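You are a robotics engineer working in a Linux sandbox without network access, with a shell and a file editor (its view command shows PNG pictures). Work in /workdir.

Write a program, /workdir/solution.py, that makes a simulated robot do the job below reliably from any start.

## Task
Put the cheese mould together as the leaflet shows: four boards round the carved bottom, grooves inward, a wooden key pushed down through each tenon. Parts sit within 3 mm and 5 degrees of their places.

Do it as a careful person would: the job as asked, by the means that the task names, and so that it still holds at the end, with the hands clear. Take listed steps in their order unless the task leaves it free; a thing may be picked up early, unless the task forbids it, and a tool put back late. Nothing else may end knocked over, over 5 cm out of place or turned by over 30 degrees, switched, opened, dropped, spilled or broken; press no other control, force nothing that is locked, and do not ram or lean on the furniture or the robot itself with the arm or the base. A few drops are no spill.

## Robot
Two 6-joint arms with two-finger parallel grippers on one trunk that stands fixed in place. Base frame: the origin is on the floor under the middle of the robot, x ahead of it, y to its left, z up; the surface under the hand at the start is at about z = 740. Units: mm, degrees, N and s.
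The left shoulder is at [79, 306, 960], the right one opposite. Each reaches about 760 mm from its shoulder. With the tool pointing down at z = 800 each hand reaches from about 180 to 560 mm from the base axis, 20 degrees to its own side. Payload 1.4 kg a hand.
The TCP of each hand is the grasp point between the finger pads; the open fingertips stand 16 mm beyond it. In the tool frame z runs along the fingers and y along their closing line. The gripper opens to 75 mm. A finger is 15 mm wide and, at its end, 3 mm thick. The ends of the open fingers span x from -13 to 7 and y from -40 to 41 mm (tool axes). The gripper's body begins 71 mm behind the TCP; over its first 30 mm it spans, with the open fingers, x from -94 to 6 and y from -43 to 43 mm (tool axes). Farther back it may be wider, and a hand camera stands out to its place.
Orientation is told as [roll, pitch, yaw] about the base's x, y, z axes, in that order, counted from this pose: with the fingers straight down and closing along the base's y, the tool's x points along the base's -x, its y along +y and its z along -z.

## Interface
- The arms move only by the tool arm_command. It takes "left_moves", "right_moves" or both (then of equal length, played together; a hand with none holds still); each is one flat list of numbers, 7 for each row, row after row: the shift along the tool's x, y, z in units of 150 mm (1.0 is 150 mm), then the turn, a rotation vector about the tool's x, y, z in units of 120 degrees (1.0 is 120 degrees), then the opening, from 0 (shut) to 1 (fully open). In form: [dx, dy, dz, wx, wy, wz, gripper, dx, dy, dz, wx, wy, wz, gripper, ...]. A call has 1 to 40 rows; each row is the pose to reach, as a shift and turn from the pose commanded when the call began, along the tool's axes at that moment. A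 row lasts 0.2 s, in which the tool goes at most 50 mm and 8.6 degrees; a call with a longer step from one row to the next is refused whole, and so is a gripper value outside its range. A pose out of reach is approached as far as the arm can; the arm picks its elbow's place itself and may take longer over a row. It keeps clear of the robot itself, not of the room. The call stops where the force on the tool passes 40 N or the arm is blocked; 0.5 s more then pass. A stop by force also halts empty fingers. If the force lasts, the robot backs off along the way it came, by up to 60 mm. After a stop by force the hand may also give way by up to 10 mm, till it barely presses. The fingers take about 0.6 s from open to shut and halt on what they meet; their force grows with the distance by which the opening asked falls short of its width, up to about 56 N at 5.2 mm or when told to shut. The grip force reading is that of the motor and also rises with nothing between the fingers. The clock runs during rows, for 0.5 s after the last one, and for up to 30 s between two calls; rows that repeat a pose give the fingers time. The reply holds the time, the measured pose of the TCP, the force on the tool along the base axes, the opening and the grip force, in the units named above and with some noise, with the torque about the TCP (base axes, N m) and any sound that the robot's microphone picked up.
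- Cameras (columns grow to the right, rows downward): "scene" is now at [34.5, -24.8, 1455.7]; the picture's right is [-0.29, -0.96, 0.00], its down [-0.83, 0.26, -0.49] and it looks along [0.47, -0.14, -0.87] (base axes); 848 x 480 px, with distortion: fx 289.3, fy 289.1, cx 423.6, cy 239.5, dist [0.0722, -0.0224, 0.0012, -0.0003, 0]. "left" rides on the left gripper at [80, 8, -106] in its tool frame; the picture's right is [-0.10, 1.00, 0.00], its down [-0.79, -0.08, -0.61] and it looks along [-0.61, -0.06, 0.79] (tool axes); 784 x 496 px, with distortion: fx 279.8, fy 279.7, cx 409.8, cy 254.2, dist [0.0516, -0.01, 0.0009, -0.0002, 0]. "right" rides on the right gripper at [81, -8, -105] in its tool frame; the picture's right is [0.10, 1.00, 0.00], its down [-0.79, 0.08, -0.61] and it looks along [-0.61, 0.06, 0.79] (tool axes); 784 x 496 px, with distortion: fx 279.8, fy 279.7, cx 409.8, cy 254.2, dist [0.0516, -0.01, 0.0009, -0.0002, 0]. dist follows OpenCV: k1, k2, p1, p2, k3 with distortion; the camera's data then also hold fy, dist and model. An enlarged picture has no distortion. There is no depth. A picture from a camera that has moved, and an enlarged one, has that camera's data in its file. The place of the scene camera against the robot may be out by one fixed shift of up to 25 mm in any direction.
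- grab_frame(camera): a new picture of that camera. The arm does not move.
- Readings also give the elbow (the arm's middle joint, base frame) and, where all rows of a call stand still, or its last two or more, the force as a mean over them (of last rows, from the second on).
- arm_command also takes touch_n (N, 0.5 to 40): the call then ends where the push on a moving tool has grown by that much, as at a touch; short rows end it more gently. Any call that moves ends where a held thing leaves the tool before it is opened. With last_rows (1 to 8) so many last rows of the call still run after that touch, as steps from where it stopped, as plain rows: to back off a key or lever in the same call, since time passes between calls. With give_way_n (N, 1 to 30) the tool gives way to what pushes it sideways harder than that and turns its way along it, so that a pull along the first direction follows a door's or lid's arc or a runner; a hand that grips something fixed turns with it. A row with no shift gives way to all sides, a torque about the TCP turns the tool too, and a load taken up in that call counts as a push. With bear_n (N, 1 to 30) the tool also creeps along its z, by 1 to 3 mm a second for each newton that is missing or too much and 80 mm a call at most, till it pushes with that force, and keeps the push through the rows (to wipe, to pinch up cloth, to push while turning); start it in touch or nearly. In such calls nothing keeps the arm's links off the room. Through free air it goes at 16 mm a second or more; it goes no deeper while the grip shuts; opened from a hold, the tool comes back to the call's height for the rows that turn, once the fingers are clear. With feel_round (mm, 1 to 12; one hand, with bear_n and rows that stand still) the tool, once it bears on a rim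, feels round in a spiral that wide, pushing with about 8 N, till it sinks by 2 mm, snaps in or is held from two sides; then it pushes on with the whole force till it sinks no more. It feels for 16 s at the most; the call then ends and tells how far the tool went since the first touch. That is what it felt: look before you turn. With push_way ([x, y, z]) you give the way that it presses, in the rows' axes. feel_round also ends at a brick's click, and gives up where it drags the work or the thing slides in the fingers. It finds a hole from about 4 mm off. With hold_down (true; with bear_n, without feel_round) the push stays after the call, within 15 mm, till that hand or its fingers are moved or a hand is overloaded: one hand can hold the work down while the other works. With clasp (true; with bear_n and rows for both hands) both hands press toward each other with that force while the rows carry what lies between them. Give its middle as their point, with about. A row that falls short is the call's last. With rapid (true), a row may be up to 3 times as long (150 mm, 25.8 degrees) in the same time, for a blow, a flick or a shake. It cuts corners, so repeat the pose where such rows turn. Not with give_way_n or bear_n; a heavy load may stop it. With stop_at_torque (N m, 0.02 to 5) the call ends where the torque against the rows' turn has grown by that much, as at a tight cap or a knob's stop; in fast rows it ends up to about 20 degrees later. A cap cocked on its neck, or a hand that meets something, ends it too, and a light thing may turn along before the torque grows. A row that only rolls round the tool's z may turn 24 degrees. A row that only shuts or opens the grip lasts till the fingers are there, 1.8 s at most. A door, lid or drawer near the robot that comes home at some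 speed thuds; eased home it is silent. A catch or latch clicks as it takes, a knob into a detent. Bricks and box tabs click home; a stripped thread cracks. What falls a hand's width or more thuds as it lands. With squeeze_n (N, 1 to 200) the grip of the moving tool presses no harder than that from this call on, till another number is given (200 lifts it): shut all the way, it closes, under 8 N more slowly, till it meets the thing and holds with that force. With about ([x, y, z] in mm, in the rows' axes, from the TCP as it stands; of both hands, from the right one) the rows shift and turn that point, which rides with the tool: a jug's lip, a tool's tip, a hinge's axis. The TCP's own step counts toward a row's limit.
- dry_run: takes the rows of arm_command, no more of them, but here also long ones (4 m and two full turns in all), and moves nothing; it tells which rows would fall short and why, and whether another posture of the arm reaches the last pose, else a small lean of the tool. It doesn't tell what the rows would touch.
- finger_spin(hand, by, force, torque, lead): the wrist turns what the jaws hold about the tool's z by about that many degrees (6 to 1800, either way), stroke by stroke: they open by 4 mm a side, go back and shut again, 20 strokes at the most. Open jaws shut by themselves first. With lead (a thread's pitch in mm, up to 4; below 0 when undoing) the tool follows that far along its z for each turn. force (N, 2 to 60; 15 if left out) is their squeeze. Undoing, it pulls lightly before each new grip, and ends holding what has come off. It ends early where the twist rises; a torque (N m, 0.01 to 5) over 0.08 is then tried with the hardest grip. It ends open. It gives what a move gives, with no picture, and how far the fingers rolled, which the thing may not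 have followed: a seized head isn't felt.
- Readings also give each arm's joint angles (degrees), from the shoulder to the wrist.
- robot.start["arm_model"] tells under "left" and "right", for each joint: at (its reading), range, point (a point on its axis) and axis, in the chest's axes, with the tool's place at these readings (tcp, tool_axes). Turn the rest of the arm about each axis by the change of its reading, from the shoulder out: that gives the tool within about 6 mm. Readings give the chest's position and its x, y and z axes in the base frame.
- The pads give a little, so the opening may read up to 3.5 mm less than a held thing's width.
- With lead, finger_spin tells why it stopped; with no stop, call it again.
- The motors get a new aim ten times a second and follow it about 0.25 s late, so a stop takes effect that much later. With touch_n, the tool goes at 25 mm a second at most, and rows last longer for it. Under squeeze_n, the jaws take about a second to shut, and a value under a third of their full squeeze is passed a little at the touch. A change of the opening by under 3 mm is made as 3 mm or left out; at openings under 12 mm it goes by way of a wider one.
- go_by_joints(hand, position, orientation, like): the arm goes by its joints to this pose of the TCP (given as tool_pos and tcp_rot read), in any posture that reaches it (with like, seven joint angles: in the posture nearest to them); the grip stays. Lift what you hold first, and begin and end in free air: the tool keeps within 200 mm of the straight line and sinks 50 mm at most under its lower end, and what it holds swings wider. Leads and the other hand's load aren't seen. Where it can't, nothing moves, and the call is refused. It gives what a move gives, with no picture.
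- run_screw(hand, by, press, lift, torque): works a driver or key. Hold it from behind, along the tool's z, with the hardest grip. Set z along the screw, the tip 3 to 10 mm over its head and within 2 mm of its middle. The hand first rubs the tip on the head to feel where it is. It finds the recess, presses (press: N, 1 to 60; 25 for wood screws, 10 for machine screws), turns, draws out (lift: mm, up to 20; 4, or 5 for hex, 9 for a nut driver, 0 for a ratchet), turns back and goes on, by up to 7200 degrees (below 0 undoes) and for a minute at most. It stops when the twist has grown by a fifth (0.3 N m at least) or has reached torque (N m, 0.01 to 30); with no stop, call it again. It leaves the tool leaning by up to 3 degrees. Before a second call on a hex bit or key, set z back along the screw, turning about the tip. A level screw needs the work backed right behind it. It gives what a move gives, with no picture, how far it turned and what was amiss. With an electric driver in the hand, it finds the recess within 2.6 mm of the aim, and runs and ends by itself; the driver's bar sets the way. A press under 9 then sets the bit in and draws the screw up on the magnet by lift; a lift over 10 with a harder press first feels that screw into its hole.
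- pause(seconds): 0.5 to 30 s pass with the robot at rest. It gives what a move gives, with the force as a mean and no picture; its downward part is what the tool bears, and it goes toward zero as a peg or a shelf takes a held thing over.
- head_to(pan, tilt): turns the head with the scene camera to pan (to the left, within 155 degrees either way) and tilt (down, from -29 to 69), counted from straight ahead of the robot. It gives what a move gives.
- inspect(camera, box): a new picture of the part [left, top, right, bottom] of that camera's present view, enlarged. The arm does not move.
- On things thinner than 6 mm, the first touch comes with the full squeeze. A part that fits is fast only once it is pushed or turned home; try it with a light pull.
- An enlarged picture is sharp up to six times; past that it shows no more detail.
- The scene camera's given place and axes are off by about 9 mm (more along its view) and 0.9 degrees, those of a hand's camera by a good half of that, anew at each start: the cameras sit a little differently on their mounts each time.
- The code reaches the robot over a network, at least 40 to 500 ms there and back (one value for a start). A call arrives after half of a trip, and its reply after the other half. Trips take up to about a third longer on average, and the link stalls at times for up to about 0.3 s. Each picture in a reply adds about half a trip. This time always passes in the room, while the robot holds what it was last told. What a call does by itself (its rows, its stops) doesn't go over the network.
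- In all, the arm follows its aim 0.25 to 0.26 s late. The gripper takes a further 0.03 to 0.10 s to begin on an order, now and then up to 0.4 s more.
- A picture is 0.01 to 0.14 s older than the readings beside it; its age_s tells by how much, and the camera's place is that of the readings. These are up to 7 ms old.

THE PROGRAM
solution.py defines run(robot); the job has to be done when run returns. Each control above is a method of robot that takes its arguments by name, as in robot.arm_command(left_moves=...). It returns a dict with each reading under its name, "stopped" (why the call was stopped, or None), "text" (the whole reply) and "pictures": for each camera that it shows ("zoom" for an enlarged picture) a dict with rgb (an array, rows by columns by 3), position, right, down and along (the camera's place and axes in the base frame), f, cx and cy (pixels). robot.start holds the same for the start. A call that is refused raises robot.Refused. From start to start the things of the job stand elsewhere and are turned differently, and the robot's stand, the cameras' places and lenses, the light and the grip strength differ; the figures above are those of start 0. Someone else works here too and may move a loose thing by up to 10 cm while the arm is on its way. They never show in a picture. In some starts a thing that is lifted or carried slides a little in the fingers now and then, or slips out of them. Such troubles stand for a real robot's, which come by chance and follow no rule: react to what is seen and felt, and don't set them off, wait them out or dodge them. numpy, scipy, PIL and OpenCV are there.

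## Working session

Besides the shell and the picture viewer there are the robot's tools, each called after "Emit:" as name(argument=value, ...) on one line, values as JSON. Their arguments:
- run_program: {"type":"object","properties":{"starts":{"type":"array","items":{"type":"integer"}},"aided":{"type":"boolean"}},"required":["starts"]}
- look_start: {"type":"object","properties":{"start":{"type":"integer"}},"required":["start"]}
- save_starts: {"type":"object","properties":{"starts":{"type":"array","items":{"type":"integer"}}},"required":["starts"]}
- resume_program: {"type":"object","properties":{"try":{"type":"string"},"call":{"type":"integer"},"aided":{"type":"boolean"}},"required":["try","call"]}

Start 0 reads:
t: 0.0
left_tool_pos: [301.8, 392.7, 964.0]
left_tcp_rot: [0.7, 0.3, 0.2]
left_force: [0.4, -0.1, -0.3]
left_moment: [0.02, 0.01, 0.02]
left_width: 74.9
left_gripper_force: 0.0
left_joint angles: [-17.6, 6.3, 0.0, 101.6, 72.1, 90.8, -17.4]
left_elbow: [106.9, 314.9, 1222.0]
right_tool_pos: [202.3, -523.2, 967.6]
right_tcp_rot: [-1.0, -0.4, -0.2]
right_force: [-0.6, -0.2, -0.5]
right_moment: [-0.03, 0.01, 0.0]
right_width: 74.9
right_gripper_force: 0.0
right_joint angles: [-49.9, 3.3, 0.0, 104.0, 71.7, 90.4, -49.7]
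right_elbow: [82.0, -326.9, 1223.9]
chest position: [0.1, 0.1, 960.0]
chest axes: [[1.0, -0.0004, 0.0], [0.0004, 1.0, 0.0], [0.0, 0.0, 1.0]]
head pan, tilt: [-17.1, 60.8]
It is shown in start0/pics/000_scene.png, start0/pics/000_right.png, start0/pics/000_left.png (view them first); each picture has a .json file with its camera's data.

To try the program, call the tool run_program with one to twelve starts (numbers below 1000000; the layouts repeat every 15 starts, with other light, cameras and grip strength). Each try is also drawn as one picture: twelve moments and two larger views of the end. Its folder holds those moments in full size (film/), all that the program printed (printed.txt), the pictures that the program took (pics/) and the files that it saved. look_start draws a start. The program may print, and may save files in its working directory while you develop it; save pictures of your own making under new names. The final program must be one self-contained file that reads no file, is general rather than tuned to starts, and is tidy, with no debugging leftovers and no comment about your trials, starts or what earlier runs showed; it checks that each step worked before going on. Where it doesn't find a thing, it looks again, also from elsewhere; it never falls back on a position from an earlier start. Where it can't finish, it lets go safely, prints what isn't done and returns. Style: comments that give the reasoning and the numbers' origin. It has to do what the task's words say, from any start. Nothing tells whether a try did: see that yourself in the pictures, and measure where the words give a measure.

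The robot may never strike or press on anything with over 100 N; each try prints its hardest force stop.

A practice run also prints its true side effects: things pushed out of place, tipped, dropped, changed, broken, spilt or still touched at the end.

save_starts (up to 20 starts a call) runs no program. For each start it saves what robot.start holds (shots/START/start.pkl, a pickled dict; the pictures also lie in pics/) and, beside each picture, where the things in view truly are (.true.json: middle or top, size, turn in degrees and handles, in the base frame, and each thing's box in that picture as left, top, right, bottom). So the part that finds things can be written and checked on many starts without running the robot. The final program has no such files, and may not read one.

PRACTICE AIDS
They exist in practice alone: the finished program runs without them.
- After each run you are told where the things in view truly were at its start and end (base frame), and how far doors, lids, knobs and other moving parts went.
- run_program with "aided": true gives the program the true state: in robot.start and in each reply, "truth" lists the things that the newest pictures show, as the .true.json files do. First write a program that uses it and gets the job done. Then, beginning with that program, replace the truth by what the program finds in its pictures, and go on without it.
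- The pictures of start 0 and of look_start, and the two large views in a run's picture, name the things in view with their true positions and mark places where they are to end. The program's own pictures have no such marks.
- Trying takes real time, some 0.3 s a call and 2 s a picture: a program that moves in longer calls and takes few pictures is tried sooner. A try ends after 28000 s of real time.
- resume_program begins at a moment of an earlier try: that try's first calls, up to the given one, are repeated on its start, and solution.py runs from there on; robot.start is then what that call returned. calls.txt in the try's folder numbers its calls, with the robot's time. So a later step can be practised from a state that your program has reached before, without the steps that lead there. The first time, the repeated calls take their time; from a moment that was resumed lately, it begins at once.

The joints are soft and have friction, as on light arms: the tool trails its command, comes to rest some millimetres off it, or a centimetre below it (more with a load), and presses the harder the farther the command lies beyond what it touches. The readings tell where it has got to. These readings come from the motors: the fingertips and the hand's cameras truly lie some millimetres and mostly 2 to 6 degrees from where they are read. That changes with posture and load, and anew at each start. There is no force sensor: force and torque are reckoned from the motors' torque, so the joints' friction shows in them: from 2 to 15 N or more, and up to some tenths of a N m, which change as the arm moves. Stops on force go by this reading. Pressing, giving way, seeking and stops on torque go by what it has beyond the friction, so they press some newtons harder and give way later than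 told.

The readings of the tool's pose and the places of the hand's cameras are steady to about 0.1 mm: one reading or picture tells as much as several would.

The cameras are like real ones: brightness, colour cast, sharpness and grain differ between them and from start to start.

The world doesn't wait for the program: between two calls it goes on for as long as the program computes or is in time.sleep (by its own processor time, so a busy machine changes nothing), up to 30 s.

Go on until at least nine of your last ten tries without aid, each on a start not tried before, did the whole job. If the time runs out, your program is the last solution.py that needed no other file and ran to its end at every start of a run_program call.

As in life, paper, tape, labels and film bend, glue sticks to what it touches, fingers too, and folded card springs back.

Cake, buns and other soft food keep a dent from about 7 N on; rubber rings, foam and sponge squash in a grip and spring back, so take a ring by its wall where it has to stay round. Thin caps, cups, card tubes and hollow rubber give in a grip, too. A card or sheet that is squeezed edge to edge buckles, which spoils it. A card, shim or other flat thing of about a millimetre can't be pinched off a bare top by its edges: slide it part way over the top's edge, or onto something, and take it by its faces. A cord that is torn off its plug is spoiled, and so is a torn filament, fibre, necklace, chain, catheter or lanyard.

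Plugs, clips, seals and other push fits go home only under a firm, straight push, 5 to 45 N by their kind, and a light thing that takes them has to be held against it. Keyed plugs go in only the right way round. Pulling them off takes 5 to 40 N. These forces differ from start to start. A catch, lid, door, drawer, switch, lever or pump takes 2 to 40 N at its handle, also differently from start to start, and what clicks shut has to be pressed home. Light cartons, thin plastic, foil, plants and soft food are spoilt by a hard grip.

```bash
cd /workdir; ls -laR . | head -50; for f in start0/pics/*.json; do echo $f; cat $f; echo; done; nproc; free -g; python3 -c "import numpy, scipy, cv2, PIL, sys; print(sys.version, numpy.__version__, scipy.__version__, cv2.__version__, PIL.__version__)"
```

```text
.:
total 16
drwxr-xr-x  4 agent agent 4096 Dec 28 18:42 .
drwxr-xr-x 22 root  root  4096 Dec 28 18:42 ..
drwxr-xr-x  2 agent agent 4096 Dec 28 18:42 pics
drwxr-xr-x  3 agent agent 4096 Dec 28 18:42 start0

./pics:
total 8
drwxr-xr-x 2 agent agent 4096 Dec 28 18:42 .
drwxr-xr-x 4 agent agent 4096 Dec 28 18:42 ..

./start0:
total 12
drwxr-xr-x 3 agent agent 4096 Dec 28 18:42 .
drwxr-xr-x 4 agent agent 4096 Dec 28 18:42 ..
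drwxr-xr-x 2 agent agent 4096 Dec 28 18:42 pics

./start0/pics:
total 1584
drwxr-xr-x 2 agent agent   4096 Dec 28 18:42 .
drwxr-xr-x 3 agent agent   4096 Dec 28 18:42 ..
-rw-r--r-- 1 agent agent    273 Jan  1  1970 000_left.json
-rw-r--r-- 1 agent agent 573294 Jan  1  1970 000_left.png
-rw-r--r-- 1 agent agent    275 Jan  1  1970 000_right.json
-rw-r--r-- 1 agent agent 491117 Jan  1  1970 000_right.png
-rw-r--r-- 1 agent agent    274 Jan  1  1970 000_scene.json
-rw-r--r-- 1 agent agent 535046 Jan  1  1970 000_scene.png
start0/pics/000_left.json
{"position": [222.1, 398.9, 1070.6], "right": [0.0944, 0.9955, 0.0116], "down": [0.7894, -0.082, 0.6083], "along": [0.6065, -0.0482, -0.7936], "f": 279.8, "cx": 409.8, "cy": 254.2, "fy": 279.7, "dist": [0.0516, -0.01, 0.0009, -0.0002, 0], "model": "radial", "age_s": 0.028}
start0/pics/000_right.json
{"position": [120.6, -528.5, 1071.7], "right": [-0.0936, 0.9954, -0.0182], "down": [0.7824, 0.0848, 0.6169], "along": [0.6157, 0.0435, -0.7868], "f": 279.8, "cx": 409.8, "cy": 254.2, "fy": 279.7, "dist": [0.0516, -0.01, 0.0009, -0.0002, 0], "model": "radial", "age_s": 0.043}
start0/pics/000_scene.json
{"position": [34.5, -24.8, 1455.7], "right": [-0.2947, -0.9556, 0.0], "down": [-0.8338, 0.2572, -0.4885], "along": [0.4668, -0.144, -0.8726], "f": 289.3, "cx": 423.6, "cy": 239.5, "fy": 289.1, "dist": [0.0722, -0.0224, 0.0012, -0.0003, 0], "model": "radial", "age_s": 0.034}
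2
               total        used        free      shared  buff/cache   available
Mem:               3           0           3           0           0           3
Swap:              0           0           0
3.13.15 (main, Aug  5 2026, 12:25:43) [GCC 15.3.0] 2.3.5 1.16.1 4.12.0 12.3.0
```

View /workdir/start0/pics/000_scene.png

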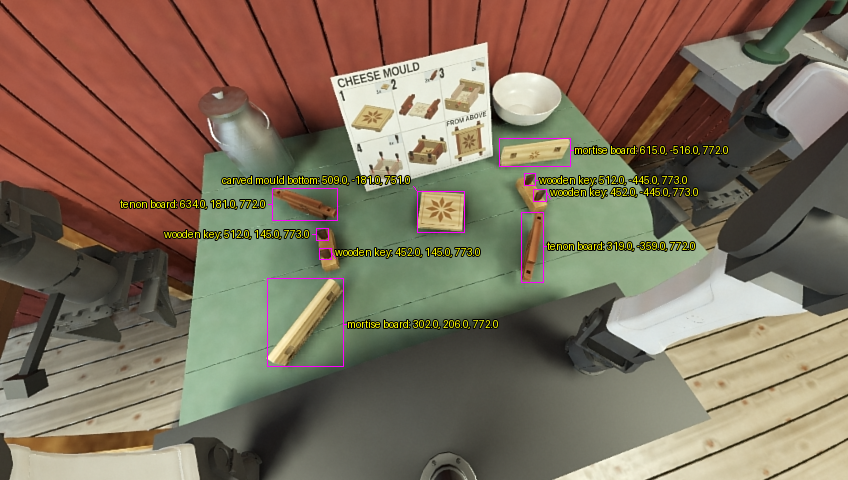

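View /workdir/start0/pics/000_right.png

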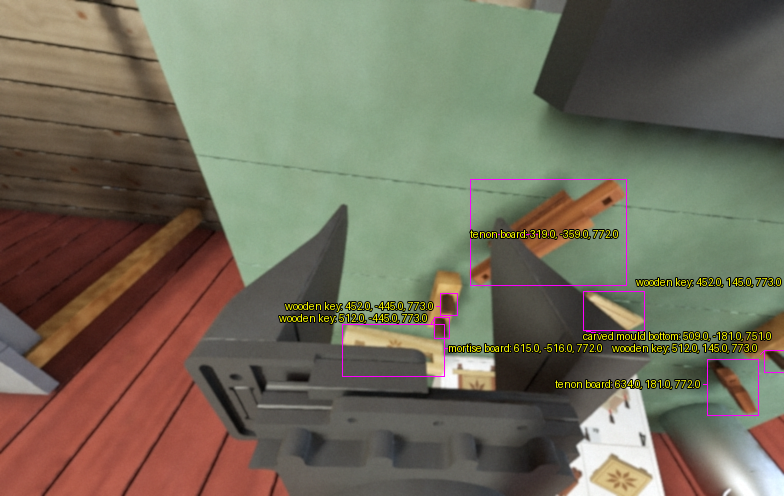

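View /workdir/start0/pics/000_left.png

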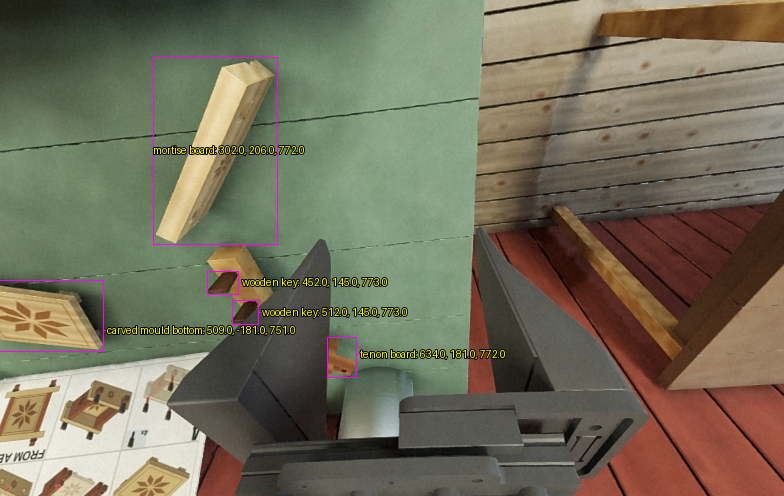

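Emit:
save_starts(starts=[0,1,2,3,4,5,6,7,8,9,10,11,12,13,14])

```text
shots/0: start.pkl, pics/000_scene.true.json, pics/000_right.true.json, pics/000_left.true.json
shots/1: start.pkl, pics/000_scene.true.json, pics/000_right.true.json, pics/000_left.true.json
shots/2: start.pkl, pics/000_scene.true.json, pics/000_right.true.json, pics/000_left.true.json
shots/3: start.pkl, pics/000_scene.true.json, pics/000_right.true.json, pics/000_left.true.json
shots/4: start.pkl, pics/000_scene.true.json, pics/000_right.true.json, pics/000_left.true.json
shots/5: start.pkl, pics/000_scene.true.json, pics/000_right.true.json, pics/000_left.true.json
shots/6: start.pkl, pics/000_scene.true.json, pics/000_right.true.json, pics/000_left.true.json
shots/7: start.pkl, pics/000_scene.true.json, pics/000_right.true.json, pics/000_left.true.json
shots/8: start.pkl, pics/000_scene.true.json, pics/000_right.true.json, pics/000_left.true.json
shots/9: start.pkl, pics/000_scene.true.json, pics/000_right.true.json, pics/000_left.true.json
shots/10: start.pkl, pics/000_scene.true.json, pics/000_right.true.json, pics/000_left.true.json
shots/11: start.pkl, pics/000_scene.true.json, pics/000_right.true.json, pics/000_left.true.json
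shots/12: start.pkl, pics/000_scene.true.json, pics/000_right.true.json, pics/000_left.true.json
shots/13: start.pkl, pics/000_scene.true.json, pics/000_right.true.json, pics/000_left.true.json
shots/14: start.pkl, pics/000_scene.true.json, pics/000_right.true.json, pics/000_left.true.json
```

Emit:
look_start(start=1)

```text
t: 0.0
left_tool_pos: [249.0, 478.3, 968.5]
left_tcp_rot: [0.7, -0.2, 0.3]
left_force: [-0.6, -0.1, 0.6]
left_moment: [0.01, 0.0, -0.02]
left_width: 75.0
left_gripper_force: 0.0
left_joint angles: [-37.3, 4.2, 0.0, 102.8, 72.4, 90.4, -36.9]
left_elbow: [92.1, 323.9, 1222.9]
right_tool_pos: [316.9, -106.1, 966.3]
right_tcp_rot: [0.6, -0.3, 0.1]
right_force: [-0.5, 0.0, 0.8]
right_moment: [0.04, 0.02, 0.0]
right_width: 75.0
right_gripper_force: 0.0
right_joint angles: [32.6, 18.4, 0.0, 86.2, 74.8, 89.6, 32.5]
right_elbow: [146.9, -243.9, 1210.1]
chest position: [-0.1, -0.1, 960.0]
chest axes: [[1.0, -0.0004, 0.0], [0.0004, 1.0, 0.0], [0.0, 0.0, 1.0]]
head pan, tilt: [-0.9, 58.8]
pictures: runs/002_start1/pics/000_scene.png, runs/002_start1/pics/000_right.png, runs/002_start1/pics/000_left.png
```

```bash
cd /workdir; cat shots/0/pics/000_scene.true.json; echo; ls shots/0/pics; python3 -c "
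import pickle
d=pickle.load(open('shots/0/start.pkl','rb'))
for k,v in d.items():
    if k=='pictures':
        for c,p in v.items():
            print(c,{a:(b if a!='rgb' else b.shape) for a,b in p.items()})
    else: print(k,repr(v))
"
```

```text
{"time_s": 0.0, "things": [{"name": "carved mould bottom", "centre": [509.0, -181.0, 751.0], "size": [124.0, 124.0, 22.0], "yaw": -113.0, "tilt": 0, "foot_top_z": [740.0, 762.0], "box": [417, 191, 464, 232]}, {"name": "tenon board", "centre": [634.0, 181.0, 772.0], "size": [196.0, 18.0, 64.0], "yaw": -130.0, "tilt": 0, "foot_top_z": [740.0, 804.0], "box": [272, 188, 337, 220]}, {"name": "mortise board", "centre": [302.0, 206.0, 772.0], "size": [196.0, 18.0, 64.0], "yaw": 133.0, "tilt": 0, "foot_top_z": [740.0, 804.0], "box": [267, 278, 343, 366]}, {"name": "tenon board", "centre": [319.0, -359.0, 772.0], "size": [196.0, 18.0, 64.0], "yaw": 143.0, "tilt": 0, "foot_top_z": [740.0, 804.0], "box": [521, 212, 543, 282]}, {"name": "mortise board", "centre": [615.0, -516.0, 772.0], "size": [196.0, 18.0, 64.0], "yaw": -99.0, "tilt": 0, "foot_top_z": [740.0, 804.0], "box": [499, 138, 570, 166]}, {"name": "wooden key", "centre": [452.0, 145.0, 773.0], "size": [24.0, 7.0, 62.0], "yaw": -90.0, "tilt": 0, "foot_top_z": [742.0, 804.0], "box": [319, 248, 331, 259]}, {"name": "wooden key", "centre": [512.0, 145.0, 773.0], "size": [24.0, 7.0, 62.0], "yaw": -90.0, "tilt": 0, "foot_top_z": [742.0, 804.0], "box": [316, 228, 328, 240]}, {"name": "wooden key", "centre": [452.0, -445.0, 773.0], "size": [24.0, 7.0, 62.0], "yaw": -90.0, "tilt": 0, "foot_top_z": [742.0, 804.0], "box": [533, 189, 546, 201]}, {"name": "wooden key", "centre": [512.0, -445.0, 773.0], "size": [24.0, 7.0, 62.0], "yaw": -90.0, "tilt": 0, "foot_top_z": [742.0, 804.0], "box":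 [524, 173, 535, 185]}]}
000_left.json
000_left.png
000_left.true.json
000_right.json
000_right.png
000_right.true.json
000_scene.json
000_scene.png
000_scene.true.json
stopped None
text 't: 0.0\nleft_tool_pos: [301.8, 392.7, 964.0]\nleft_tcp_rot: [0.7, 0.3, 0.2]\nleft_force: [0.4, -0.1, -0.3]\nleft_moment: [0.02, 0.01, 0.02]\nleft_width: 74.9\nleft_gripper_force: 0.0\nleft_joint angles: [-17.6, 6.3, 0.0, 101.6, 72.1, 90.8, -17.4]\nleft_elbow: [106.9, 314.9, 1222.0]\nright_tool_pos: [202.3, -523.2, 967.6]\nright_tcp_rot: [-1.0, -0.4, -0.2]\nright_force: [-0.6, -0.2, -0.5]\nright_moment: [-0.03, 0.01, 0.0]\nright_width: 74.9\nright_gripper_force: 0.0\nright_joint angles: [-49.9, 3.3, 0.0, 104.0, 71.7, 90.4, -49.7]\nright_elbow: [82.0, -326.9, 1223.9]\nchest position: [0.1, 0.1, 960.0]\nchest axes: [[1.0, -0.0004, 0.0], [0.0004, 1.0, 0.0], [0.0, 0.0, 1.0]]\nhead pan, tilt: [-17.1, 60.8]'
t 0.0
left_tool_pos [301.8, 392.7, 964.0]
left_tcp_rot [0.7, 0.3, 0.2]
left_force [0.4, -0.1, -0.3]
left_moment [0.02, 0.01, 0.02]
left_width 74.9
left_gripper_force 0.0
left_joint angles [-17.6, 6.3, 0.0, 101.6, 72.1, 90.8, -17.4]
left_elbow [106.9, 314.9, 1222.0]
right_tool_pos [202.3, -523.2, 967.6]
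right_tcp_rot [-1.0, -0.4, -0.2]
right_force [-0.6, -0.2, -0.5]
right_moment [-0.03, 0.01, 0.0]
right_width 74.9
right_gripper_force 0.0
right_joint angles [-49.9, 3.3, 0.0, 104.0, 71.7, 90.4, -49.7]
right_elbow [82.0, -326.9, 1223.9]
chest position [0.1, 0.1, 960.0]
chest axes [[1.0, -0.0004, 0.0], [0.0004, 1.0, 0.0], [0.0, 0.0, 1.0]]
head pan, tilt [-17.1, 60.8]
scene {'position': array([  34.5,  -24.8, 1455.7]), 'right': array([-0.2947, -0.9556,  0.    ]), 'down': array([-0.8338,  0.2572, -0.4885]), 'along': array([ 0.4668, -0.144 , -0.8726]), 'f': 289.3, 'cx': 423.6, 'cy': 239.5, 'fy': 289.1, 'dist': array([ 0.0722, -0.0224,  0.0012, -0.0003,  0.    ]), 'model': 'radial', 'age_s': 0.034, 'rgb': (480, 848, 3)}
right {'position': array([ 120.6, -528.5, 1071.7]), 'right': array([-0.0936,  0.9954, -0.0182]), 'down': array([0.7824, 0.0848, 0.6169]), 'along': array([ 0.6157,  0.0435, -0.7868]), 'f': 279.8, 'cx': 409.8, 'cy': 254.2, 'fy': 279.7, 'dist': array([ 0.0516, -0.01  ,  0.0009, -0.0002,  0.    ]), 'model': 'radial', 'age_s': 0.043, 'rgb': (496, 784, 3)}
left {'position': array([ 222.1,  398.9, 1070.6]), 'right': array([0.0944, 0.9955, 0.0116]), 'down': array([ 0.7894, -0.082 ,  0.6083]), 'along': array([ 0.6065, -0.0482, -0.7936]), 'f': 279.8, 'cx': 409.8, 'cy': 254.2, 'fy': 279.7, 'dist': array([ 0.0516, -0.01  ,  0.0009, -0.0002,  0.    ]), 'model': 'radial', 'age_s': 0.028, 'rgb': (496, 784, 3)}
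arm_model {'left': {'at': [-17.57, 6.32, 0.0, 101.64, 72.12, 90.77, -17.37], 'range': [[-148.0, 173.0], [-88.0, 118.0], [0.0, 0.0], [2.0, 175.0], [-88.0, 88.0], [2.0, 178.0], [-118.0, 118.0]], 'point': [[60.0, 300.0, -40.9], [79.1, 306.0, 0.0], [79.1, 306.0, 0.0], [106.8, 314.8, 262.4], [346.6, 390.7, 243.9], [384.2, 402.6, 169.9], [346.3, 391.2, 134.6]], 'axis': [[0.0, 0.0, -1.0], [-0.3019, 0.9534, 0.0], [0.0, 0.0, 0.0], [-0.3019, 0.9534, 0.0], [-0.3019, 0.9534, 0.0], [0.9534, 0.3019, -0.0014], [0.0054, -0.0124, 0.9999]], 'slides': [False, False, False, False, False, False, False], 'tcp': [301.6, 392.6, 3.9], 'tool_axes': [[-1.0, -0.0034, 0.0054], [-0.0034, 0.9999, 0.0124], [-0.0054, 0.0124, -0.9999]]}, 'right': {'at': [-49.91, 3.27, 0.0, 104.04, 71.7, 90.35, -49.72], 'range': [[-148.0, 173.0], [-88.0, 118.0], [0.0, 0.0], [2.0, 175.0], [-88.0, 88.0], [2.0, 178.0], [-118.0, 118.0]], 'point': [[60.0, -300.0, -40.9], [72.9, -315.3, 0.0], [72.9, -315.3, 0.0], [82.6, -326.8, 263.6], [244.7, -519.4, 248.0], [270.9, -550.6, 174.7], [245.7, -521.0, 138.7]], 'axis': [[0.0, 0.0, 1.0], [0.7651, 0.644, 0.0], [0.0, 0.0, 0.0], [0.7651, 0.644, 0.0], [0.7651, 0.644, 0.0], [-0.6439, 0.7649, -0.0173], [0.0065, -0.0172, -0.9998]], 'slides': [False, False, False, False, False, False, False], 'tcp': [202.6, -523.1, 7.4], 'tool_axes': [[-1.0, 0.0033, -0.0065], [0.0034, 0.9998, -0.0172], [0.0065, -0.0172, -0.9998]]}}
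```

View /workdir/runs/002_start1/pics/000_scene.png

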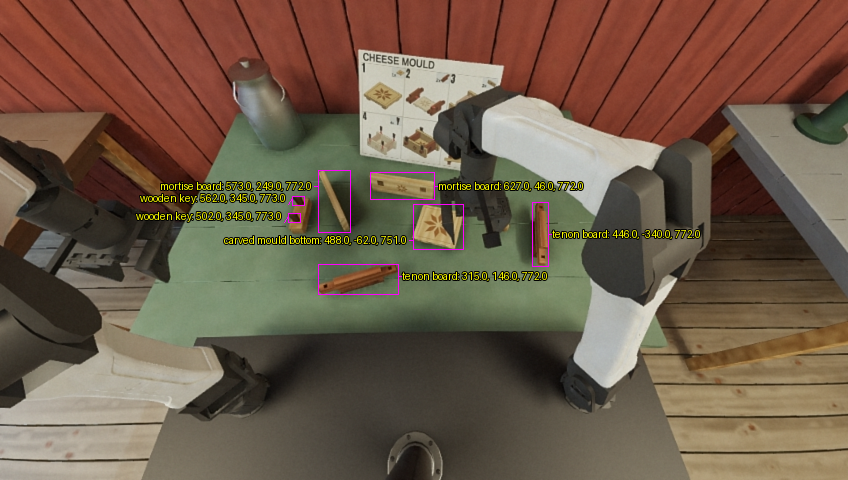

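```bash
cd /workdir; cat > /tmp/l.py <<'E'
import json,pickle
from PIL import Image
for s in range(15):
    seen={}
    for c in ['scene','left','right']:
        for t in json.load(open(f'shots/{s}/pics/000_{c}.true.json'))['things']:
            seen[(t['name'],tuple(t['centre']))]=t
    d=pickle.load(open(f'shots/{s}/start.pkl','rb'))
    print('START',s,d['left_tool_pos'],d['right_tool_pos'],d['head pan, tilt'], d['chest position'])
    for k in sorted(seen):
        t=seen[k]; print('   ',t['name'],t['centre'],t['size'],t['yaw'],t['tilt'],[k for k in t if k not in('name','centre','size','yaw','tilt','foot_top_z','box')])
for g in range(3):
    im=Image.new('RGB',(848*2,480*3))
    for i in range(6):
        s=g*6+i
        if s<15: im.paste(Image.open(f'shots/{s}/pics/000_scene.png'),(848*(i%2),480*(i//2)))
    im.save(f'/tmp/sheet{g}.png')
E
python3 /tmp/l.py
```

```text
START 0 [301.8, 392.7, 964.0] [202.3, -523.2, 967.6] [-17.1, 60.8] [0.1, 0.1, 960.0]
    carved mould bottom [509.0, -181.0, 751.0] [124.0, 124.0, 22.0] -113.0 0 []
    mortise board [302.0, 206.0, 772.0] [196.0, 18.0, 64.0] 133.0 0 []
    mortise board [615.0, -516.0, 772.0] [196.0, 18.0, 64.0] -99.0 0 []
    tenon board [319.0, -359.0, 772.0] [196.0, 18.0, 64.0] 143.0 0 []
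    tenon board [634.0, 181.0, 772.0] [196.0, 18.0, 64.0] -130.0 0 []
    wooden key [452.0, -445.0, 773.0] [24.0, 7.0, 62.0] -90.0 0 []
    wooden key [452.0, 145.0, 773.0] [24.0, 7.0, 62.0] -90.0 0 []
    wooden key [512.0, -445.0, 773.0] [24.0, 7.0, 62.0] -90.0 0 []
    wooden key [512.0, 145.0, 773.0] [24.0, 7.0, 62.0] -90.0 0 []
START 1 [249.0, 478.3, 968.5] [316.9, -106.1, 966.3] [-0.9, 58.8] [-0.1, -0.1, 960.0]
    carved mould bottom [488.0, -62.0, 751.0] [124.0, 124.0, 22.0] 164.0 0 []
    mortise board [573.0, 249.0, 772.0] [196.0, 18.0, 64.0] 26.0 0 []
    mortise board [627.0, 46.0, 772.0] [196.0, 18.0, 64.0] -102.0 0 []
    tenon board [315.0, 146.0, 772.0] [196.0, 18.0, 64.0] 106.0 0 []
    tenon board [446.0, -340.0, 772.0] [196.0, 18.0, 64.0] -10.0 0 []
    wooden key [502.0, 345.0, 773.0] [24.0, 7.0, 62.0] -90.0 0 []
    wooden key [562.0, -245.0, 773.0] [24.0, 7.0, 62.0] -90.0 0 []
    wooden key [562.0, 345.0, 773.0] [24.0, 7.0, 62.0] -90.0 0 []
START 2 [320.1, 102.6, 965.7] [243.4, -481.1, 1006.7] [18.6, 59.3] [-0.1, -0.1, 960.1]
    carved mould bottom [444.0, -95.0, 751.0] [124.0, 124.0, 22.0] 167.0 0 []
    mortise board [424.0, 125.0, 772.0] [196.0, 18.0, 64.0] -156.0 0 []
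    mortise board [496.0, -236.0, 772.0] [196.0, 18.0, 64.0] 8.0 0 []
    tenon board [604.0, -27.0, 772.0] [196.0, 18.0, 64.0] -57.0 0 []
    tenon board [610.0, -410.0, 772.0] [196.0, 18.0, 64.0] 54.0 0 []
    wooden key [502.0, -295.0, 773.0] [24.0, 7.0, 62.0] -90.0 0 []
    wooden key [502.0, 295.0, 773.0] [24.0, 7.0, 62.0] -90.0 0 []
    wooden key [562.0, -295.0, 773.0] [24.0, 7.0, 62.0] -90.0 0 []
    wooden key [562.0, 295.0, 773.0] [24.0, 7.0, 62.0] -90.0 0 []
START 3 [302.4, 390.4, 964.3] [309.9, -241.9, 996.4] [-7.8, 57.1] [0.1, 0.1, 960.1]
    carved mould bottom [478.0, -124.0, 751.0] [124.0, 124.0, 22.0] 144.0 0 []
    mortise board [520.0, 27.0, 772.0] [196.0, 18.0, 64.0] 179.0 0 []
    mortise board [535.0, -441.0, 772.0] [196.0, 18.0, 64.0] -171.0 0 []
    tenon board [406.0, -319.0, 772.0] [196.0, 18.0, 64.0] -155.0 0 []
    tenon board [607.0, -182.0, 772.0] [196.0, 18.0, 64.0] -100.0 0 []
    wooden key [502.0, -495.0, 773.0] [24.0, 7.0, 62.0] -90.0 0 []
    wooden key [502.0, 95.0, 773.0] [24.0, 7.0, 62.0] -90.0 0 []
    wooden key [562.0, -495.0, 773.0] [24.0, 7.0, 62.0] -90.0 0 []
    wooden key [562.0, 95.0, 773.0] [24.0, 7.0, 62.0] -90.0 0 []
START 4 [280.2, 434.2, 963.8] [340.6, -201.2, 965.1] [-14.9, 55.3] [0.1, 0.1, 960.0]
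    carved mould bottom [479.0, -79.0, 751.0] [124.0, 124.0, 22.0] -67.0 0 []
    mortise board [464.0, -342.0, 772.0] [196.0, 18.0, 64.0] -4.0 0 []
    mortise board [581.0, 298.0, 772.0] [196.0, 18.0, 64.0] 143.0 0 []
    tenon board [518.0, 94.0, 772.0] [196.0, 18.0, 64.0] 28.0 0 []
    tenon board [560.0, -222.0, 772.0] [196.0, 18.0, 64.0] -163.0 0 []
    wooden key [502.0, -395.0, 773.0] [24.0, 7.0, 62.0] -90.0 0 []
    wooden key [502.0, 195.0, 773.0] [24.0, 7.0, 62.0] -90.0 0 []
    wooden key [562.0, -395.0, 773.0] [24.0, 7.0, 62.0] -90.0 0 []
    wooden key [562.0, 195.0, 773.0] [24.0, 7.0, 62.0] -90.0 0 []
START 5 [265.1, 66.9, 1016.4] [309.8, -133.2, 968.7] [-13.0, 61.2] [-0.0, -0.1, 960.1]
    carved mould bottom [468.0, -47.0, 751.0] [124.0, 124.0, 22.0] 16.0 0 []
    mortise board [374.0, 128.0, 772.0] [196.0, 18.0, 64.0] -175.0 0 []
    mortise board [668.0, -200.0, 772.0] [196.0, 18.0, 64.0] 94.0 0 []
    tenon board [335.0, 64.0, 772.0] [196.0, 18.0, 64.0] -175.0 0 []
    tenon board [594.0, 119.0, 772.0] [196.0, 18.0, 64.0] -19.0 0 []
    wooden key [452.0, -345.0, 773.0] [24.0, 7.0, 62.0] -90.0 0 []
    wooden key [452.0, 245.0, 773.0] [24.0, 7.0, 62.0] -90.0 0 []
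    wooden key [512.0, -345.0, 773.0] [24.0, 7.0, 62.0] -90.0 0 []
    wooden key [512.0, 245.0, 773.0] [24.0, 7.0, 62.0] -90.0 0 []
START 6 [270.3, 457.9, 1006.4] [256.0, -470.8, 964.2] [-5.5, 51.6] [-0.3, -0.0, 960.0]
    carved mould bottom [540.0, -116.0, 751.0] [124.0, 124.0, 22.0] -121.0 0 []
    mortise board [411.0, 68.0, 772.0] [196.0, 18.0, 64.0] -9.0 0 []
    mortise board [534.0, 148.0, 772.0] [196.0, 18.0, 64.0] -175.0 0 []
    tenon board [537.0, 327.0, 772.0] [196.0, 18.0, 64.0] -26.0 0 []
    tenon board [622.0, -329.0, 772.0] [196.0, 18.0, 64.0] -85.0 0 []
    wooden key [452.0, -345.0, 773.0] [24.0, 7.0, 62.0] -90.0 0 []
    wooden key [452.0, 245.0, 773.0] [24.0, 7.0, 62.0] -90.0 0 []
    wooden key [512.0, -345.0, 773.0] [24.0, 7.0, 62.0] -90.0 0 []
    wooden key [512.0, 245.0, 773.0] [24.0, 7.0, 62.0] -90.0 0 []
START 7 [315.8, 111.3, 967.0] [256.9, -472.8, 1008.0] [-6.3, 60.5] [0.0, 0.1, 959.9]
    carved mould bottom [355.0, -2.0, 751.0] [124.0, 124.0, 22.0] -45.0 0 []
    mortise board [323.0, 199.0, 772.0] [196.0, 18.0, 64.0] 49.0 0 []
    mortise board [644.0, -300.0, 772.0] [196.0, 18.0, 64.0] -70.0 0 []
    tenon board [519.0, -90.0, 772.0] [196.0, 18.0, 64.0] -123.0 0 []
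    tenon board [565.0, 137.0, 772.0] [196.0, 18.0, 64.0] 110.0 0 []
    wooden key [452.0, -295.0, 773.0] [24.0, 7.0, 62.0] -90.0 0 []
    wooden key [452.0, 295.0, 773.0] [24.0, 7.0, 62.0] -90.0 0 []
    wooden key [512.0, -295.0, 773.0] [24.0, 7.0, 62.0] -90.0 0 []
    wooden key [512.0, 295.0, 773.0] [24.0, 7.0, 62.0] -90.0 0 []
START 8 [256.5, 474.6, 965.0] [267.7, -454.5, 1001.2] [11.0, 49.7] [0.0, -0.1, 960.0]
    carved mould bottom [552.0, 62.0, 751.0] [124.0, 124.0, 22.0] 173.0 0 []
    mortise board [458.0, 194.0, 772.0] [196.0, 18.0, 64.0] -18.0 0 []
    mortise board [467.0, -298.0, 772.0] [196.0, 18.0, 64.0] 90.0 0 []
    tenon board [570.0, -79.0, 772.0] [196.0, 18.0, 64.0] 14.0 0 []
    tenon board [630.0, 267.0, 772.0] [196.0, 18.0, 64.0] -98.0 0 []
    wooden key [502.0, -245.0, 773.0] [24.0, 7.0, 62.0] -90.0 0 []
    wooden key [502.0, 345.0, 773.0] [24.0, 7.0, 62.0] -90.0 0 []
    wooden key [562.0, -245.0, 773.0] [24.0, 7.0, 62.0] -90.0 0 []
    wooden key [562.0, 345.0, 773.0] [24.0, 7.0, 62.0] -90.0 0 []
START 9 [254.4, 468.7, 1004.1] [307.1, -132.5, 964.8] [-3.7, 55.8] [-0.0, -0.0, 960.0]
    carved mould bottom [482.0, -24.0, 751.0] [124.0, 124.0, 22.0] -68.0 0 []
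    mortise board [507.0, 148.0, 772.0] [196.0, 18.0, 64.0] -8.0 0 []
    mortise board [651.0, -72.0, 772.0] [196.0, 18.0, 64.0] 90.0 0 []
    tenon board [343.0, 264.0, 772.0] [196.0, 18.0, 64.0] 73.0 0 []
    tenon board [501.0, -315.0, 772.0] [196.0, 18.0, 64.0] 162.0 0 []
    wooden key [502.0, -245.0, 773.0] [24.0, 7.0, 62.0] -90.0 0 []
    wooden key [502.0, 345.0, 773.0] [24.0, 7.0, 62.0] -90.0 0 []
    wooden key [562.0, -245.0, 773.0] [24.0, 7.0, 62.0] -90.0 0 []
    wooden key [562.0, 345.0, 773.0] [24.0, 7.0, 62.0] -90.0 0 []
START 10 [300.7, 144.3, 966.3] [308.1, -126.5, 965.8] [12.3, 59.3] [0.0, -0.0, 960.0]
    carved mould bottom [396.0, 53.0, 751.0] [124.0, 124.0, 22.0] 32.0 0 []
    mortise board [353.0, 318.0, 772.0] [196.0, 18.0, 64.0] 76.0 0 []
    mortise board [488.0, -211.0, 772.0] [196.0, 18.0, 64.0] -165.0 0 []
    tenon board [596.0, 188.0, 772.0] [196.0, 18.0, 64.0] -170.0 0 []
    tenon board [607.0, 47.0, 772.0] [196.0, 18.0, 64.0] -5.0 0 []
    wooden key [502.0, -295.0, 773.0] [24.0, 7.0, 62.0] -90.0 0 []
    wooden key [502.0, 295.0, 773.0] [24.0, 7.0, 62.0] -90.0 0 []
    wooden key [562.0, -295.0, 773.0] [24.0, 7.0, 62.0] -90.0 0 []
    wooden key [562.0, 295.0, 773.0] [24.0, 7.0, 62.0] -90.0 0 []
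START 11 [346.5, 338.8, 965.7] [302.4, -387.5, 986.6] [27.6, 63.6] [-0.0, -0.1, 959.6]
    carved mould bottom [362.0, 152.0, 751.0] [124.0, 124.0, 22.0] -48.0 0 []
    mortise board [540.0, 512.0, 772.0] [196.0, 18.0, 64.0] -3.0 0 []
    mortise board [585.0, -122.0, 772.0] [196.0, 18.0, 64.0] 70.0 0 []
    tenon board [405.0, 7.0, 772.0] [196.0, 18.0, 64.0] 160.0 0 []
    tenon board [574.0, 236.0, 772.0] [196.0, 18.0, 64.0] 127.0 0 []
    wooden key [452.0, -145.0, 773.0] [24.0, 7.0, 62.0] -90.0 0 []
    wooden key [452.0, 445.0, 773.0] [24.0, 7.0, 62.0] -90.0 0 []
    wooden key [512.0, -145.0, 773.0] [24.0, 7.0, 62.0] -90.0 0 []
    wooden key [512.0, 445.0, 773.0] [24.0, 7.0, 62.0] -90.0 0 []
START 12 [236.3, 496.0, 965.3] [284.2, -431.6, 964.0] [-2.4, 60.7] [-0.0, 0.1, 960.2]
    carved mould bottom [645.0, -39.0, 751.0] [124.0, 124.0, 22.0] 97.0 0 []
    mortise board [320.0, 291.0, 772.0] [196.0, 18.0, 64.0] 76.0 0 []
    mortise board [323.0, 59.0, 772.0] [196.0, 18.0, 64.0] -166.0 0 []
    tenon board [515.0, 264.0, 772.0] [196.0, 18.0, 64.0] 6.0 0 []
    tenon board [558.0, -314.0, 772.0] [196.0, 18.0, 64.0] -11.0 0 []
    wooden key [502.0, -195.0, 773.0] [24.0, 7.0, 62.0] -90.0 0 []
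    wooden key [502.0, 395.0, 773.0] [24.0, 7.0, 62.0] -90.0 0 []
    wooden key [562.0, -195.0, 773.0] [24.0, 7.0, 62.0] -90.0 0 []
    wooden key [562.0, 395.0, 773.0] [24.0, 7.0, 62.0] -90.0 0 []
START 13 [203.9, 522.8, 965.2] [302.8, -395.0, 991.3] [19.8, 59.8] [0.1, 0.1, 959.9]
    carved mould bottom [521.0, 104.0, 751.0] [124.0, 124.0, 22.0] -52.0 0 []
    mortise board [380.0, 566.0, 772.0] [196.0, 18.0, 64.0] -144.0 0 []
    mortise board [595.0, -102.0, 772.0] [196.0, 18.0, 64.0] 117.0 0 []
    tenon board [305.0, 56.0, 772.0] [196.0, 18.0, 64.0] 177.0 0 []
    tenon board [496.0, 368.0, 772.0] [196.0, 18.0, 64.0] 7.0 0 []
    wooden key [452.0, -145.0, 773.0] [24.0, 7.0, 62.0] -90.0 0 []
    wooden key [452.0, 445.0, 773.0] [24.0, 7.0, 62.0] -90.0 0 []
    wooden key [512.0, -145.0, 773.0] [24.0, 7.0, 62.0] -90.0 0 []
    wooden key [512.0, 445.0, 773.0] [24.0, 7.0, 62.0] -90.0 0 []
START 14 [314.3, 238.5, 1017.1] [298.8, -400.2, 963.2] [33.9, 62.2] [-0.1, -0.2, 960.1]
    carved mould bottom [604.0, 188.0, 751.0] [124.0, 124.0, 22.0] 21.0 0 []
    mortise board [383.0, 484.0, 772.0] [196.0, 18.0, 64.0] 11.0 0 []
    mortise board [559.0, -123.0, 772.0] [196.0, 18.0, 64.0] 4.0 0 []
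    tenon board [312.0, 114.0, 772.0] [196.0, 18.0, 64.0] -13.0 0 []
    tenon board [434.0, -35.0, 772.0] [196.0, 18.0, 64.0] 160.0 0 []
    wooden key [452.0, -195.0, 773.0] [24.0, 7.0, 62.0] -90.0 0 []
    wooden key [452.0, 395.0, 773.0] [24.0, 7.0, 62.0] -90.0 0 []
    wooden key [512.0, -195.0, 773.0] [24.0, 7.0, 62.0] -90.0 0 []
    wooden key [512.0, 395.0, 773.0] [24.0, 7.0, 62.0] -90.0 0 []
```

View /tmp/sheet0.png

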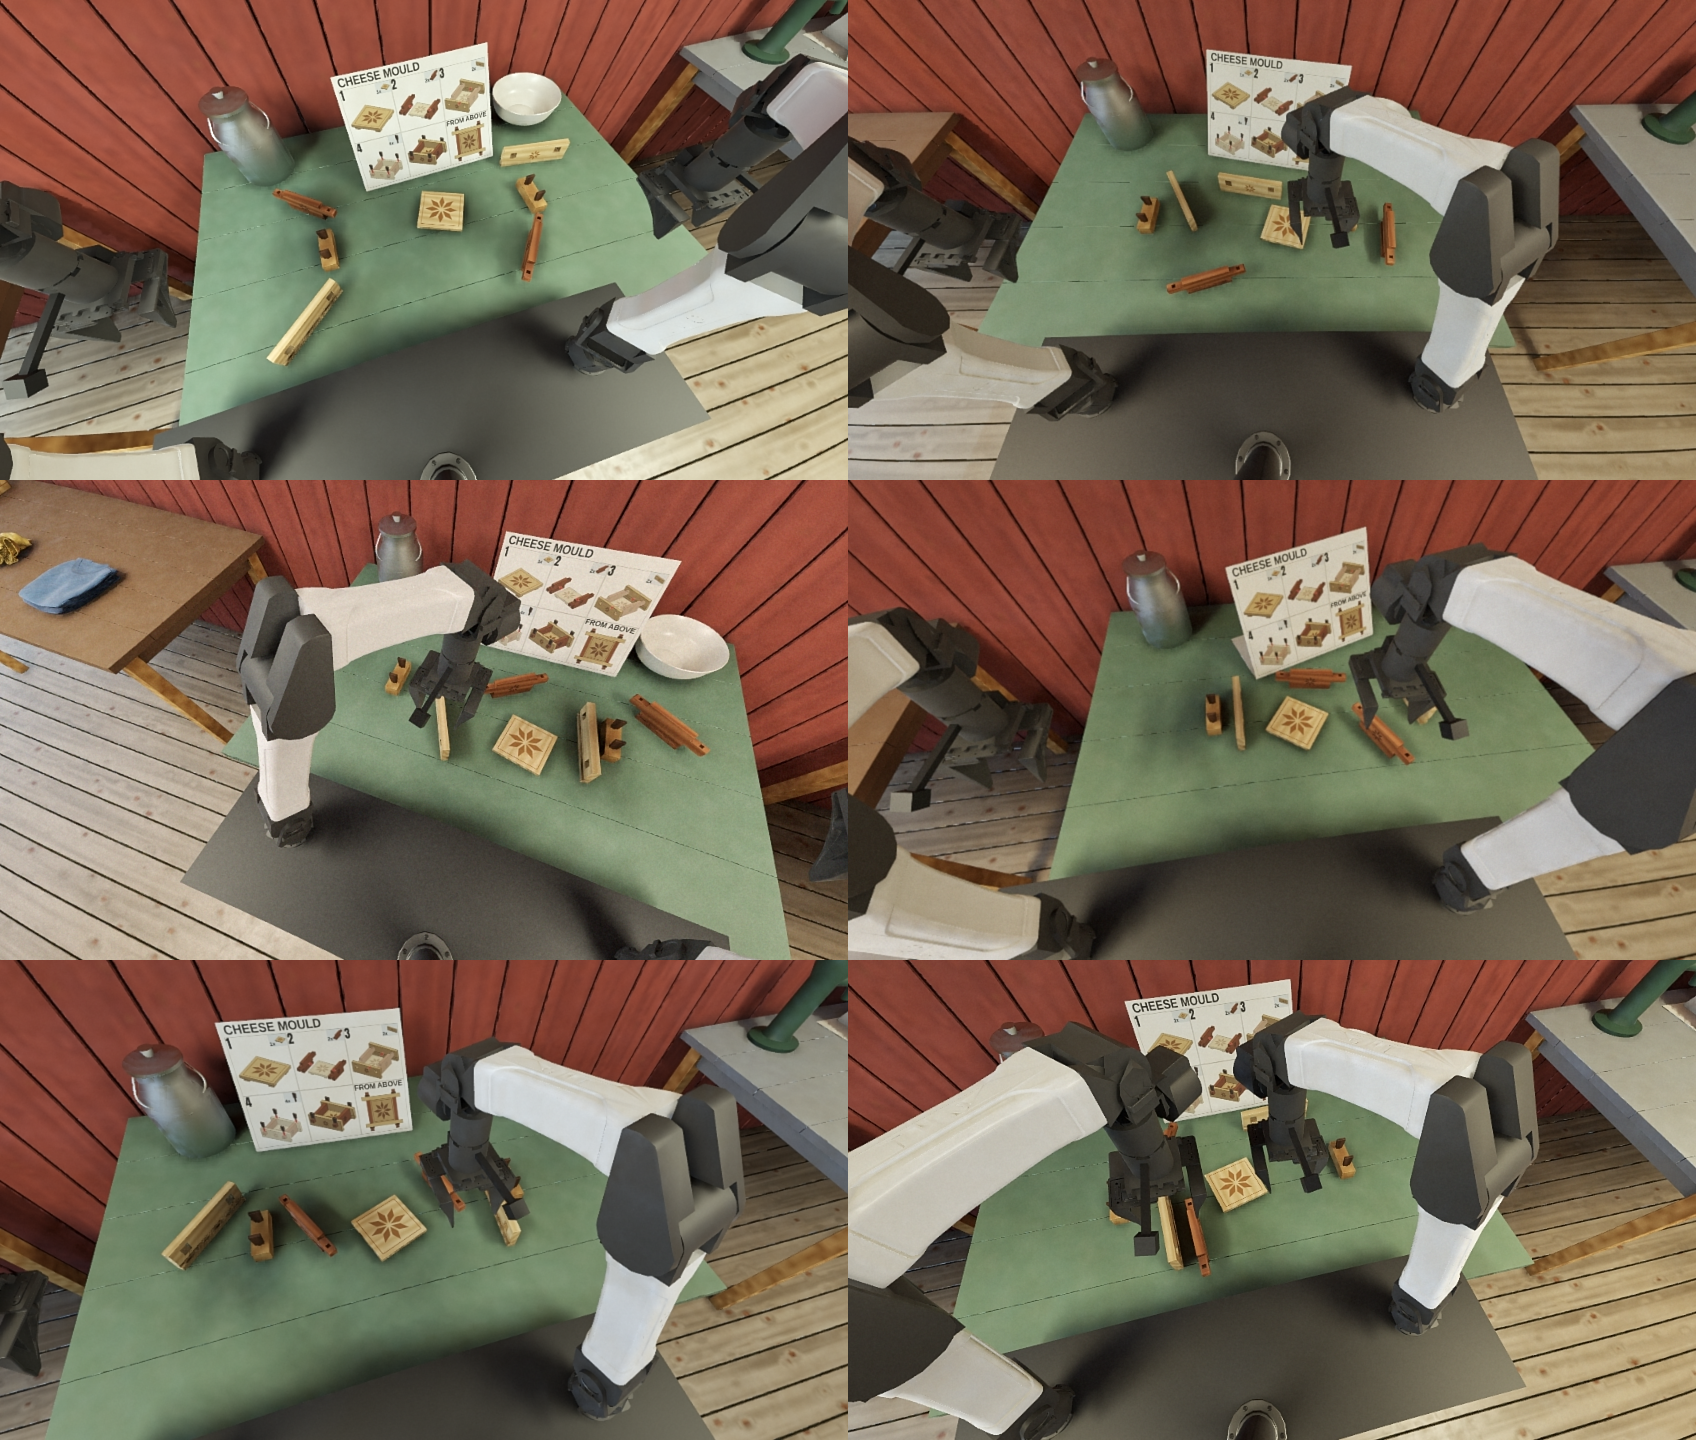

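```bash
cd /workdir; cat > solution.py <<'E'
import numpy as np, pickle
def run(robot):
    for box in ([325,35,505,195],[335,70,425,135],[395,55,495,120],[350,125,450,190],[420,105,500,170],[405,180,475,240],[490,125,580,175],[500,165,560,220],[495,205,570,290],[260,270,355,372],[265,180,345,228],[300,220,355,275]):
        r=robot.inspect(camera='scene',box=box)
        p=r['pictures']['zoom']
        print(box,{k:(v if k!='rgb' else v.shape) for k,v in p.items()})
    print(r['text']); print(r.keys()); print([m for m in dir(robot) if not m.startswith('_')])
    print(robot.start.get('truth'))
E
```

```text
(no output)
```

Emit:
run_program(starts=[0], aided=true)

```text
start 0: the program ran to its end; ended at 6 s after 12 calls; force stops 0; side effects: none; picture: runs/003_start0/film.png
truly, at the start (base frame, mm): carved mould bottom middle [509.0, -181.0, 751.0], turned -113.0 degrees; tenon board middle [634.0, 181.0, 772.0], turned -130.0 degrees; mortise board middle [302.0, 206.0, 772.0], turned 133.0 degrees; tenon board middle [319.0, -359.0, 772.0], turned 143.0 degrees; mortise board middle [615.0, -516.0, 772.0], turned -99.0 degrees; wooden key middle [452.0, 145.0, 773.0], turned -90.0 degrees; wooden key middle [512.0, 145.0, 773.0], turned -90.0 degrees; wooden key middle [452.0, -445.0, 773.0], turned -90.0 degrees; wooden key middle [512.0, -445.0, 773.0], turned -90.0 degrees
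truly, at the end (base frame, mm): carved mould bottom middle [509.0, -181.0, 751.0], turned -113.0 degrees; tenon board middle [634.0, 181.0, 772.0], turned -130.0 degrees; mortise board middle [302.0, 206.0, 772.0], turned 133.0 degrees; tenon board middle [319.0, -359.0, 772.0], turned 143.0 degrees; mortise board middle [615.0, -516.0, 772.0], turned -99.0 degrees; wooden key middle [452.0, 145.0, 773.0], turned -90.0 degrees; wooden key middle [512.0, 145.0, 773.0], turned -90.0 degrees; wooden key middle [452.0, -445.0, 773.0], turned -90.0 degrees; wooden key middle [512.0, -445.0, 773.0], turned -90.0 degrees
ht': array([-0.2943, -0.9557,  0.    ]), 'down': array([-0.8339,  0.2568, -0.4885]), 'along': array([ 0.4669, -0.1438, -0.8726]), 'f': 1649.7, 'cx': -189.1, 'cy': 195.8, 'age_s': 0.018, 'rgb': (482, 848, 3)}
[260, 270, 355, 372] {'position': array([  34.5,  -24.8, 1455.7]), 'right': array([-0.2943, -0.9557,  0.    ]), 'down': array([-0.8339,  0.2568, -0.4885]), 'along': array([ 0.4669, -0.1438, -0.8726]), 'f': 1389.2, 'cx': 970.0, 'cy': -143.2, 'age_s': 0.022, 'rgb': (482, 848, 3)}
[265, 180, 345, 228] {'position': array([  34.5,  -24.8, 1455.7]), 'right': array([-0.2943, -0.9557,  0.    ]), 'down': array([-0.8339,  0.2568, -0.4885]), 'along': array([ 0.4669, -0.1438, -0.8726]), 'f': 2918.1, 'cx': 1601.8, 'cy': 596.2, 'age_s': 0.016, 'rgb': (482, 848, 3)}
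[300, 220, 355, 275] {'position': array([  34.5,  -24.8, 1455.7]), 'right': array([-0.2943, -0.9557,  0.    ]), 'down': array([-0.8339,  0.2568, -0.4885]), 'along': array([ 0.4669, -0.1438, -0.8726]), 'f': 2544.5, 'cx': 1260.3, 'cy': 171.1, 'age_s': 0.017, 'rgb': (482, 848, 3)}
8.80 times; it has an f, cx and cy of its own
dict_keys(['stopped', 'text', '8.80 times; it has an f, cx and cy of its own', 'truth', 'pictures'])
['Refused', 'start']
[{'name': 'carved mould bottom', 'centre': [509.0, -181.0, 751.0], 'size': [124.0, 124.0, 22.0], 'yaw': -113.0, 'tilt': 0, 'foot_top_z': [740.0, 762.0]}, {'name': 'tenon board', 'centre': [634.0, 181.0, 772.0], 'size': [196.0, 18.0, 64.0], 'yaw': -130.0, 'tilt': 0, 'foot_top_z': [740.0, 804.0]}, {'name': 'mortise board', 'centre': [302.0, 206.0, 772.0], 'size': [196.0, 18.0, 64.0], 'yaw': 133.0, 'tilt': 0, 'foot_top_z': [740.0, 804.0]}, {'name': 'tenon board', 'centre': [319.0, -359.0, 772.0], 'size': [196.0, 18.0, 64.0], 'yaw': 143.0, 'tilt': 0, 'foot_top_z': [740.0, 804.0]}, {'name': 'mortise board', 'centre': [615.0, -516.0, 772.0], 'size': [196.0, 18.0, 64.0], 'yaw': -99.0, 'tilt': 0, 'foot_top_z': [740.0, 804.0]}, {'name': 'wooden key', 'centre': [452.0, 145.0, 773.0], 'size': [24.0, 7.0, 62.0], 'yaw': -90.0, 'tilt': 0, 'foot_top_z': [742.0, 804.0]}, {'name': 'wooden key', 'centre': [512.0, 145.0, 773.0], 'size': [24.0, 7.0, 62.0], 'yaw': -90.0, 'tilt': 0, 'foot_top_z': [742.0, 804.0]}, {'name': 'wooden key', 'centre': [452.0, -445.0, 773.0], 'size': [24.0, 7.0, 62.0], 'yaw': -90.0, 'tilt': 0, 'foot_top_z': [742.0, 804.0]}, {'name': 'wooden key', 'centre': [512.0, -445.0, 773.0], 'size': [24.0, 7.0, 62.0], 'yaw': -90.0, 'tilt': 0, 'foot_top_z': [742.0, 804.0]}]
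```

```bash
cd /workdir; ls runs/003_start0 runs/003_start0/pics; cat runs/003_start0/calls.txt; cat > /tmp/sheet.py <<'E'
import sys
from PIL import Image
out=sys.argv[1]; cols=int(sys.argv[2]); sc=float(sys.argv[3]); fs=sys.argv[4:]
ims=[Image.open(f).convert('RGB') for f in fs]
ims=[i.resize((int(i.width*sc),int(i.height*sc)),Image.LANCZOS) if sc!=1 else i for i in ims]
w=max(i.width for i in ims);h=max(i.height for i in ims)
rows=(len(ims)+cols-1)//cols
im=Image.new('RGB',(w*cols,h*rows))
for k,i in enumerate(ims): im.paste(i,(w*(k%cols),h*(k//cols)))
im.save(out)
E
mkdir -p tools; cp /tmp/sheet.py tools/; P=runs/003_start0/pics; python3 tools/sheet.py /tmp/a.png 2 1 $(ls $P/*zoom*.png | sed -n 2,5p);  python3 tools/sheet.py /tmp/b.png 2 1 $(ls $P/*zoom*.png | sed -n 6,11p)
```

```text
runs/003_start0:
calls.txt
film
film.png
pics
printed.txt
solution.py

runs/003_start0/pics:
000_left.json
000_left.png
000_right.json
000_right.png
000_scene.json
000_scene.png
001_zoom.json
001_zoom.png
002_zoom.json
002_zoom.png
003_zoom.json
003_zoom.png
004_zoom.json
004_zoom.png
005_zoom.json
005_zoom.png
006_zoom.json
006_zoom.png
007_zoom.json
007_zoom.png
008_zoom.json
008_zoom.png
009_zoom.json
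009_zoom.png
010_zoom.json
010_zoom.png
011_zoom.json
011_zoom.png
012_zoom.json
012_zoom.png
1 0.2 s inspect
2 0.7 s inspect
3 1.2 s inspect
4 1.6 s inspect
5 2.1 s inspect
6 2.6 s inspect
7 3.1 s inspect
8 3.5 s inspect
9 4.0 s inspect
10 4.5 s inspect
11 4.9 s inspect
12 5.4 s inspect
```

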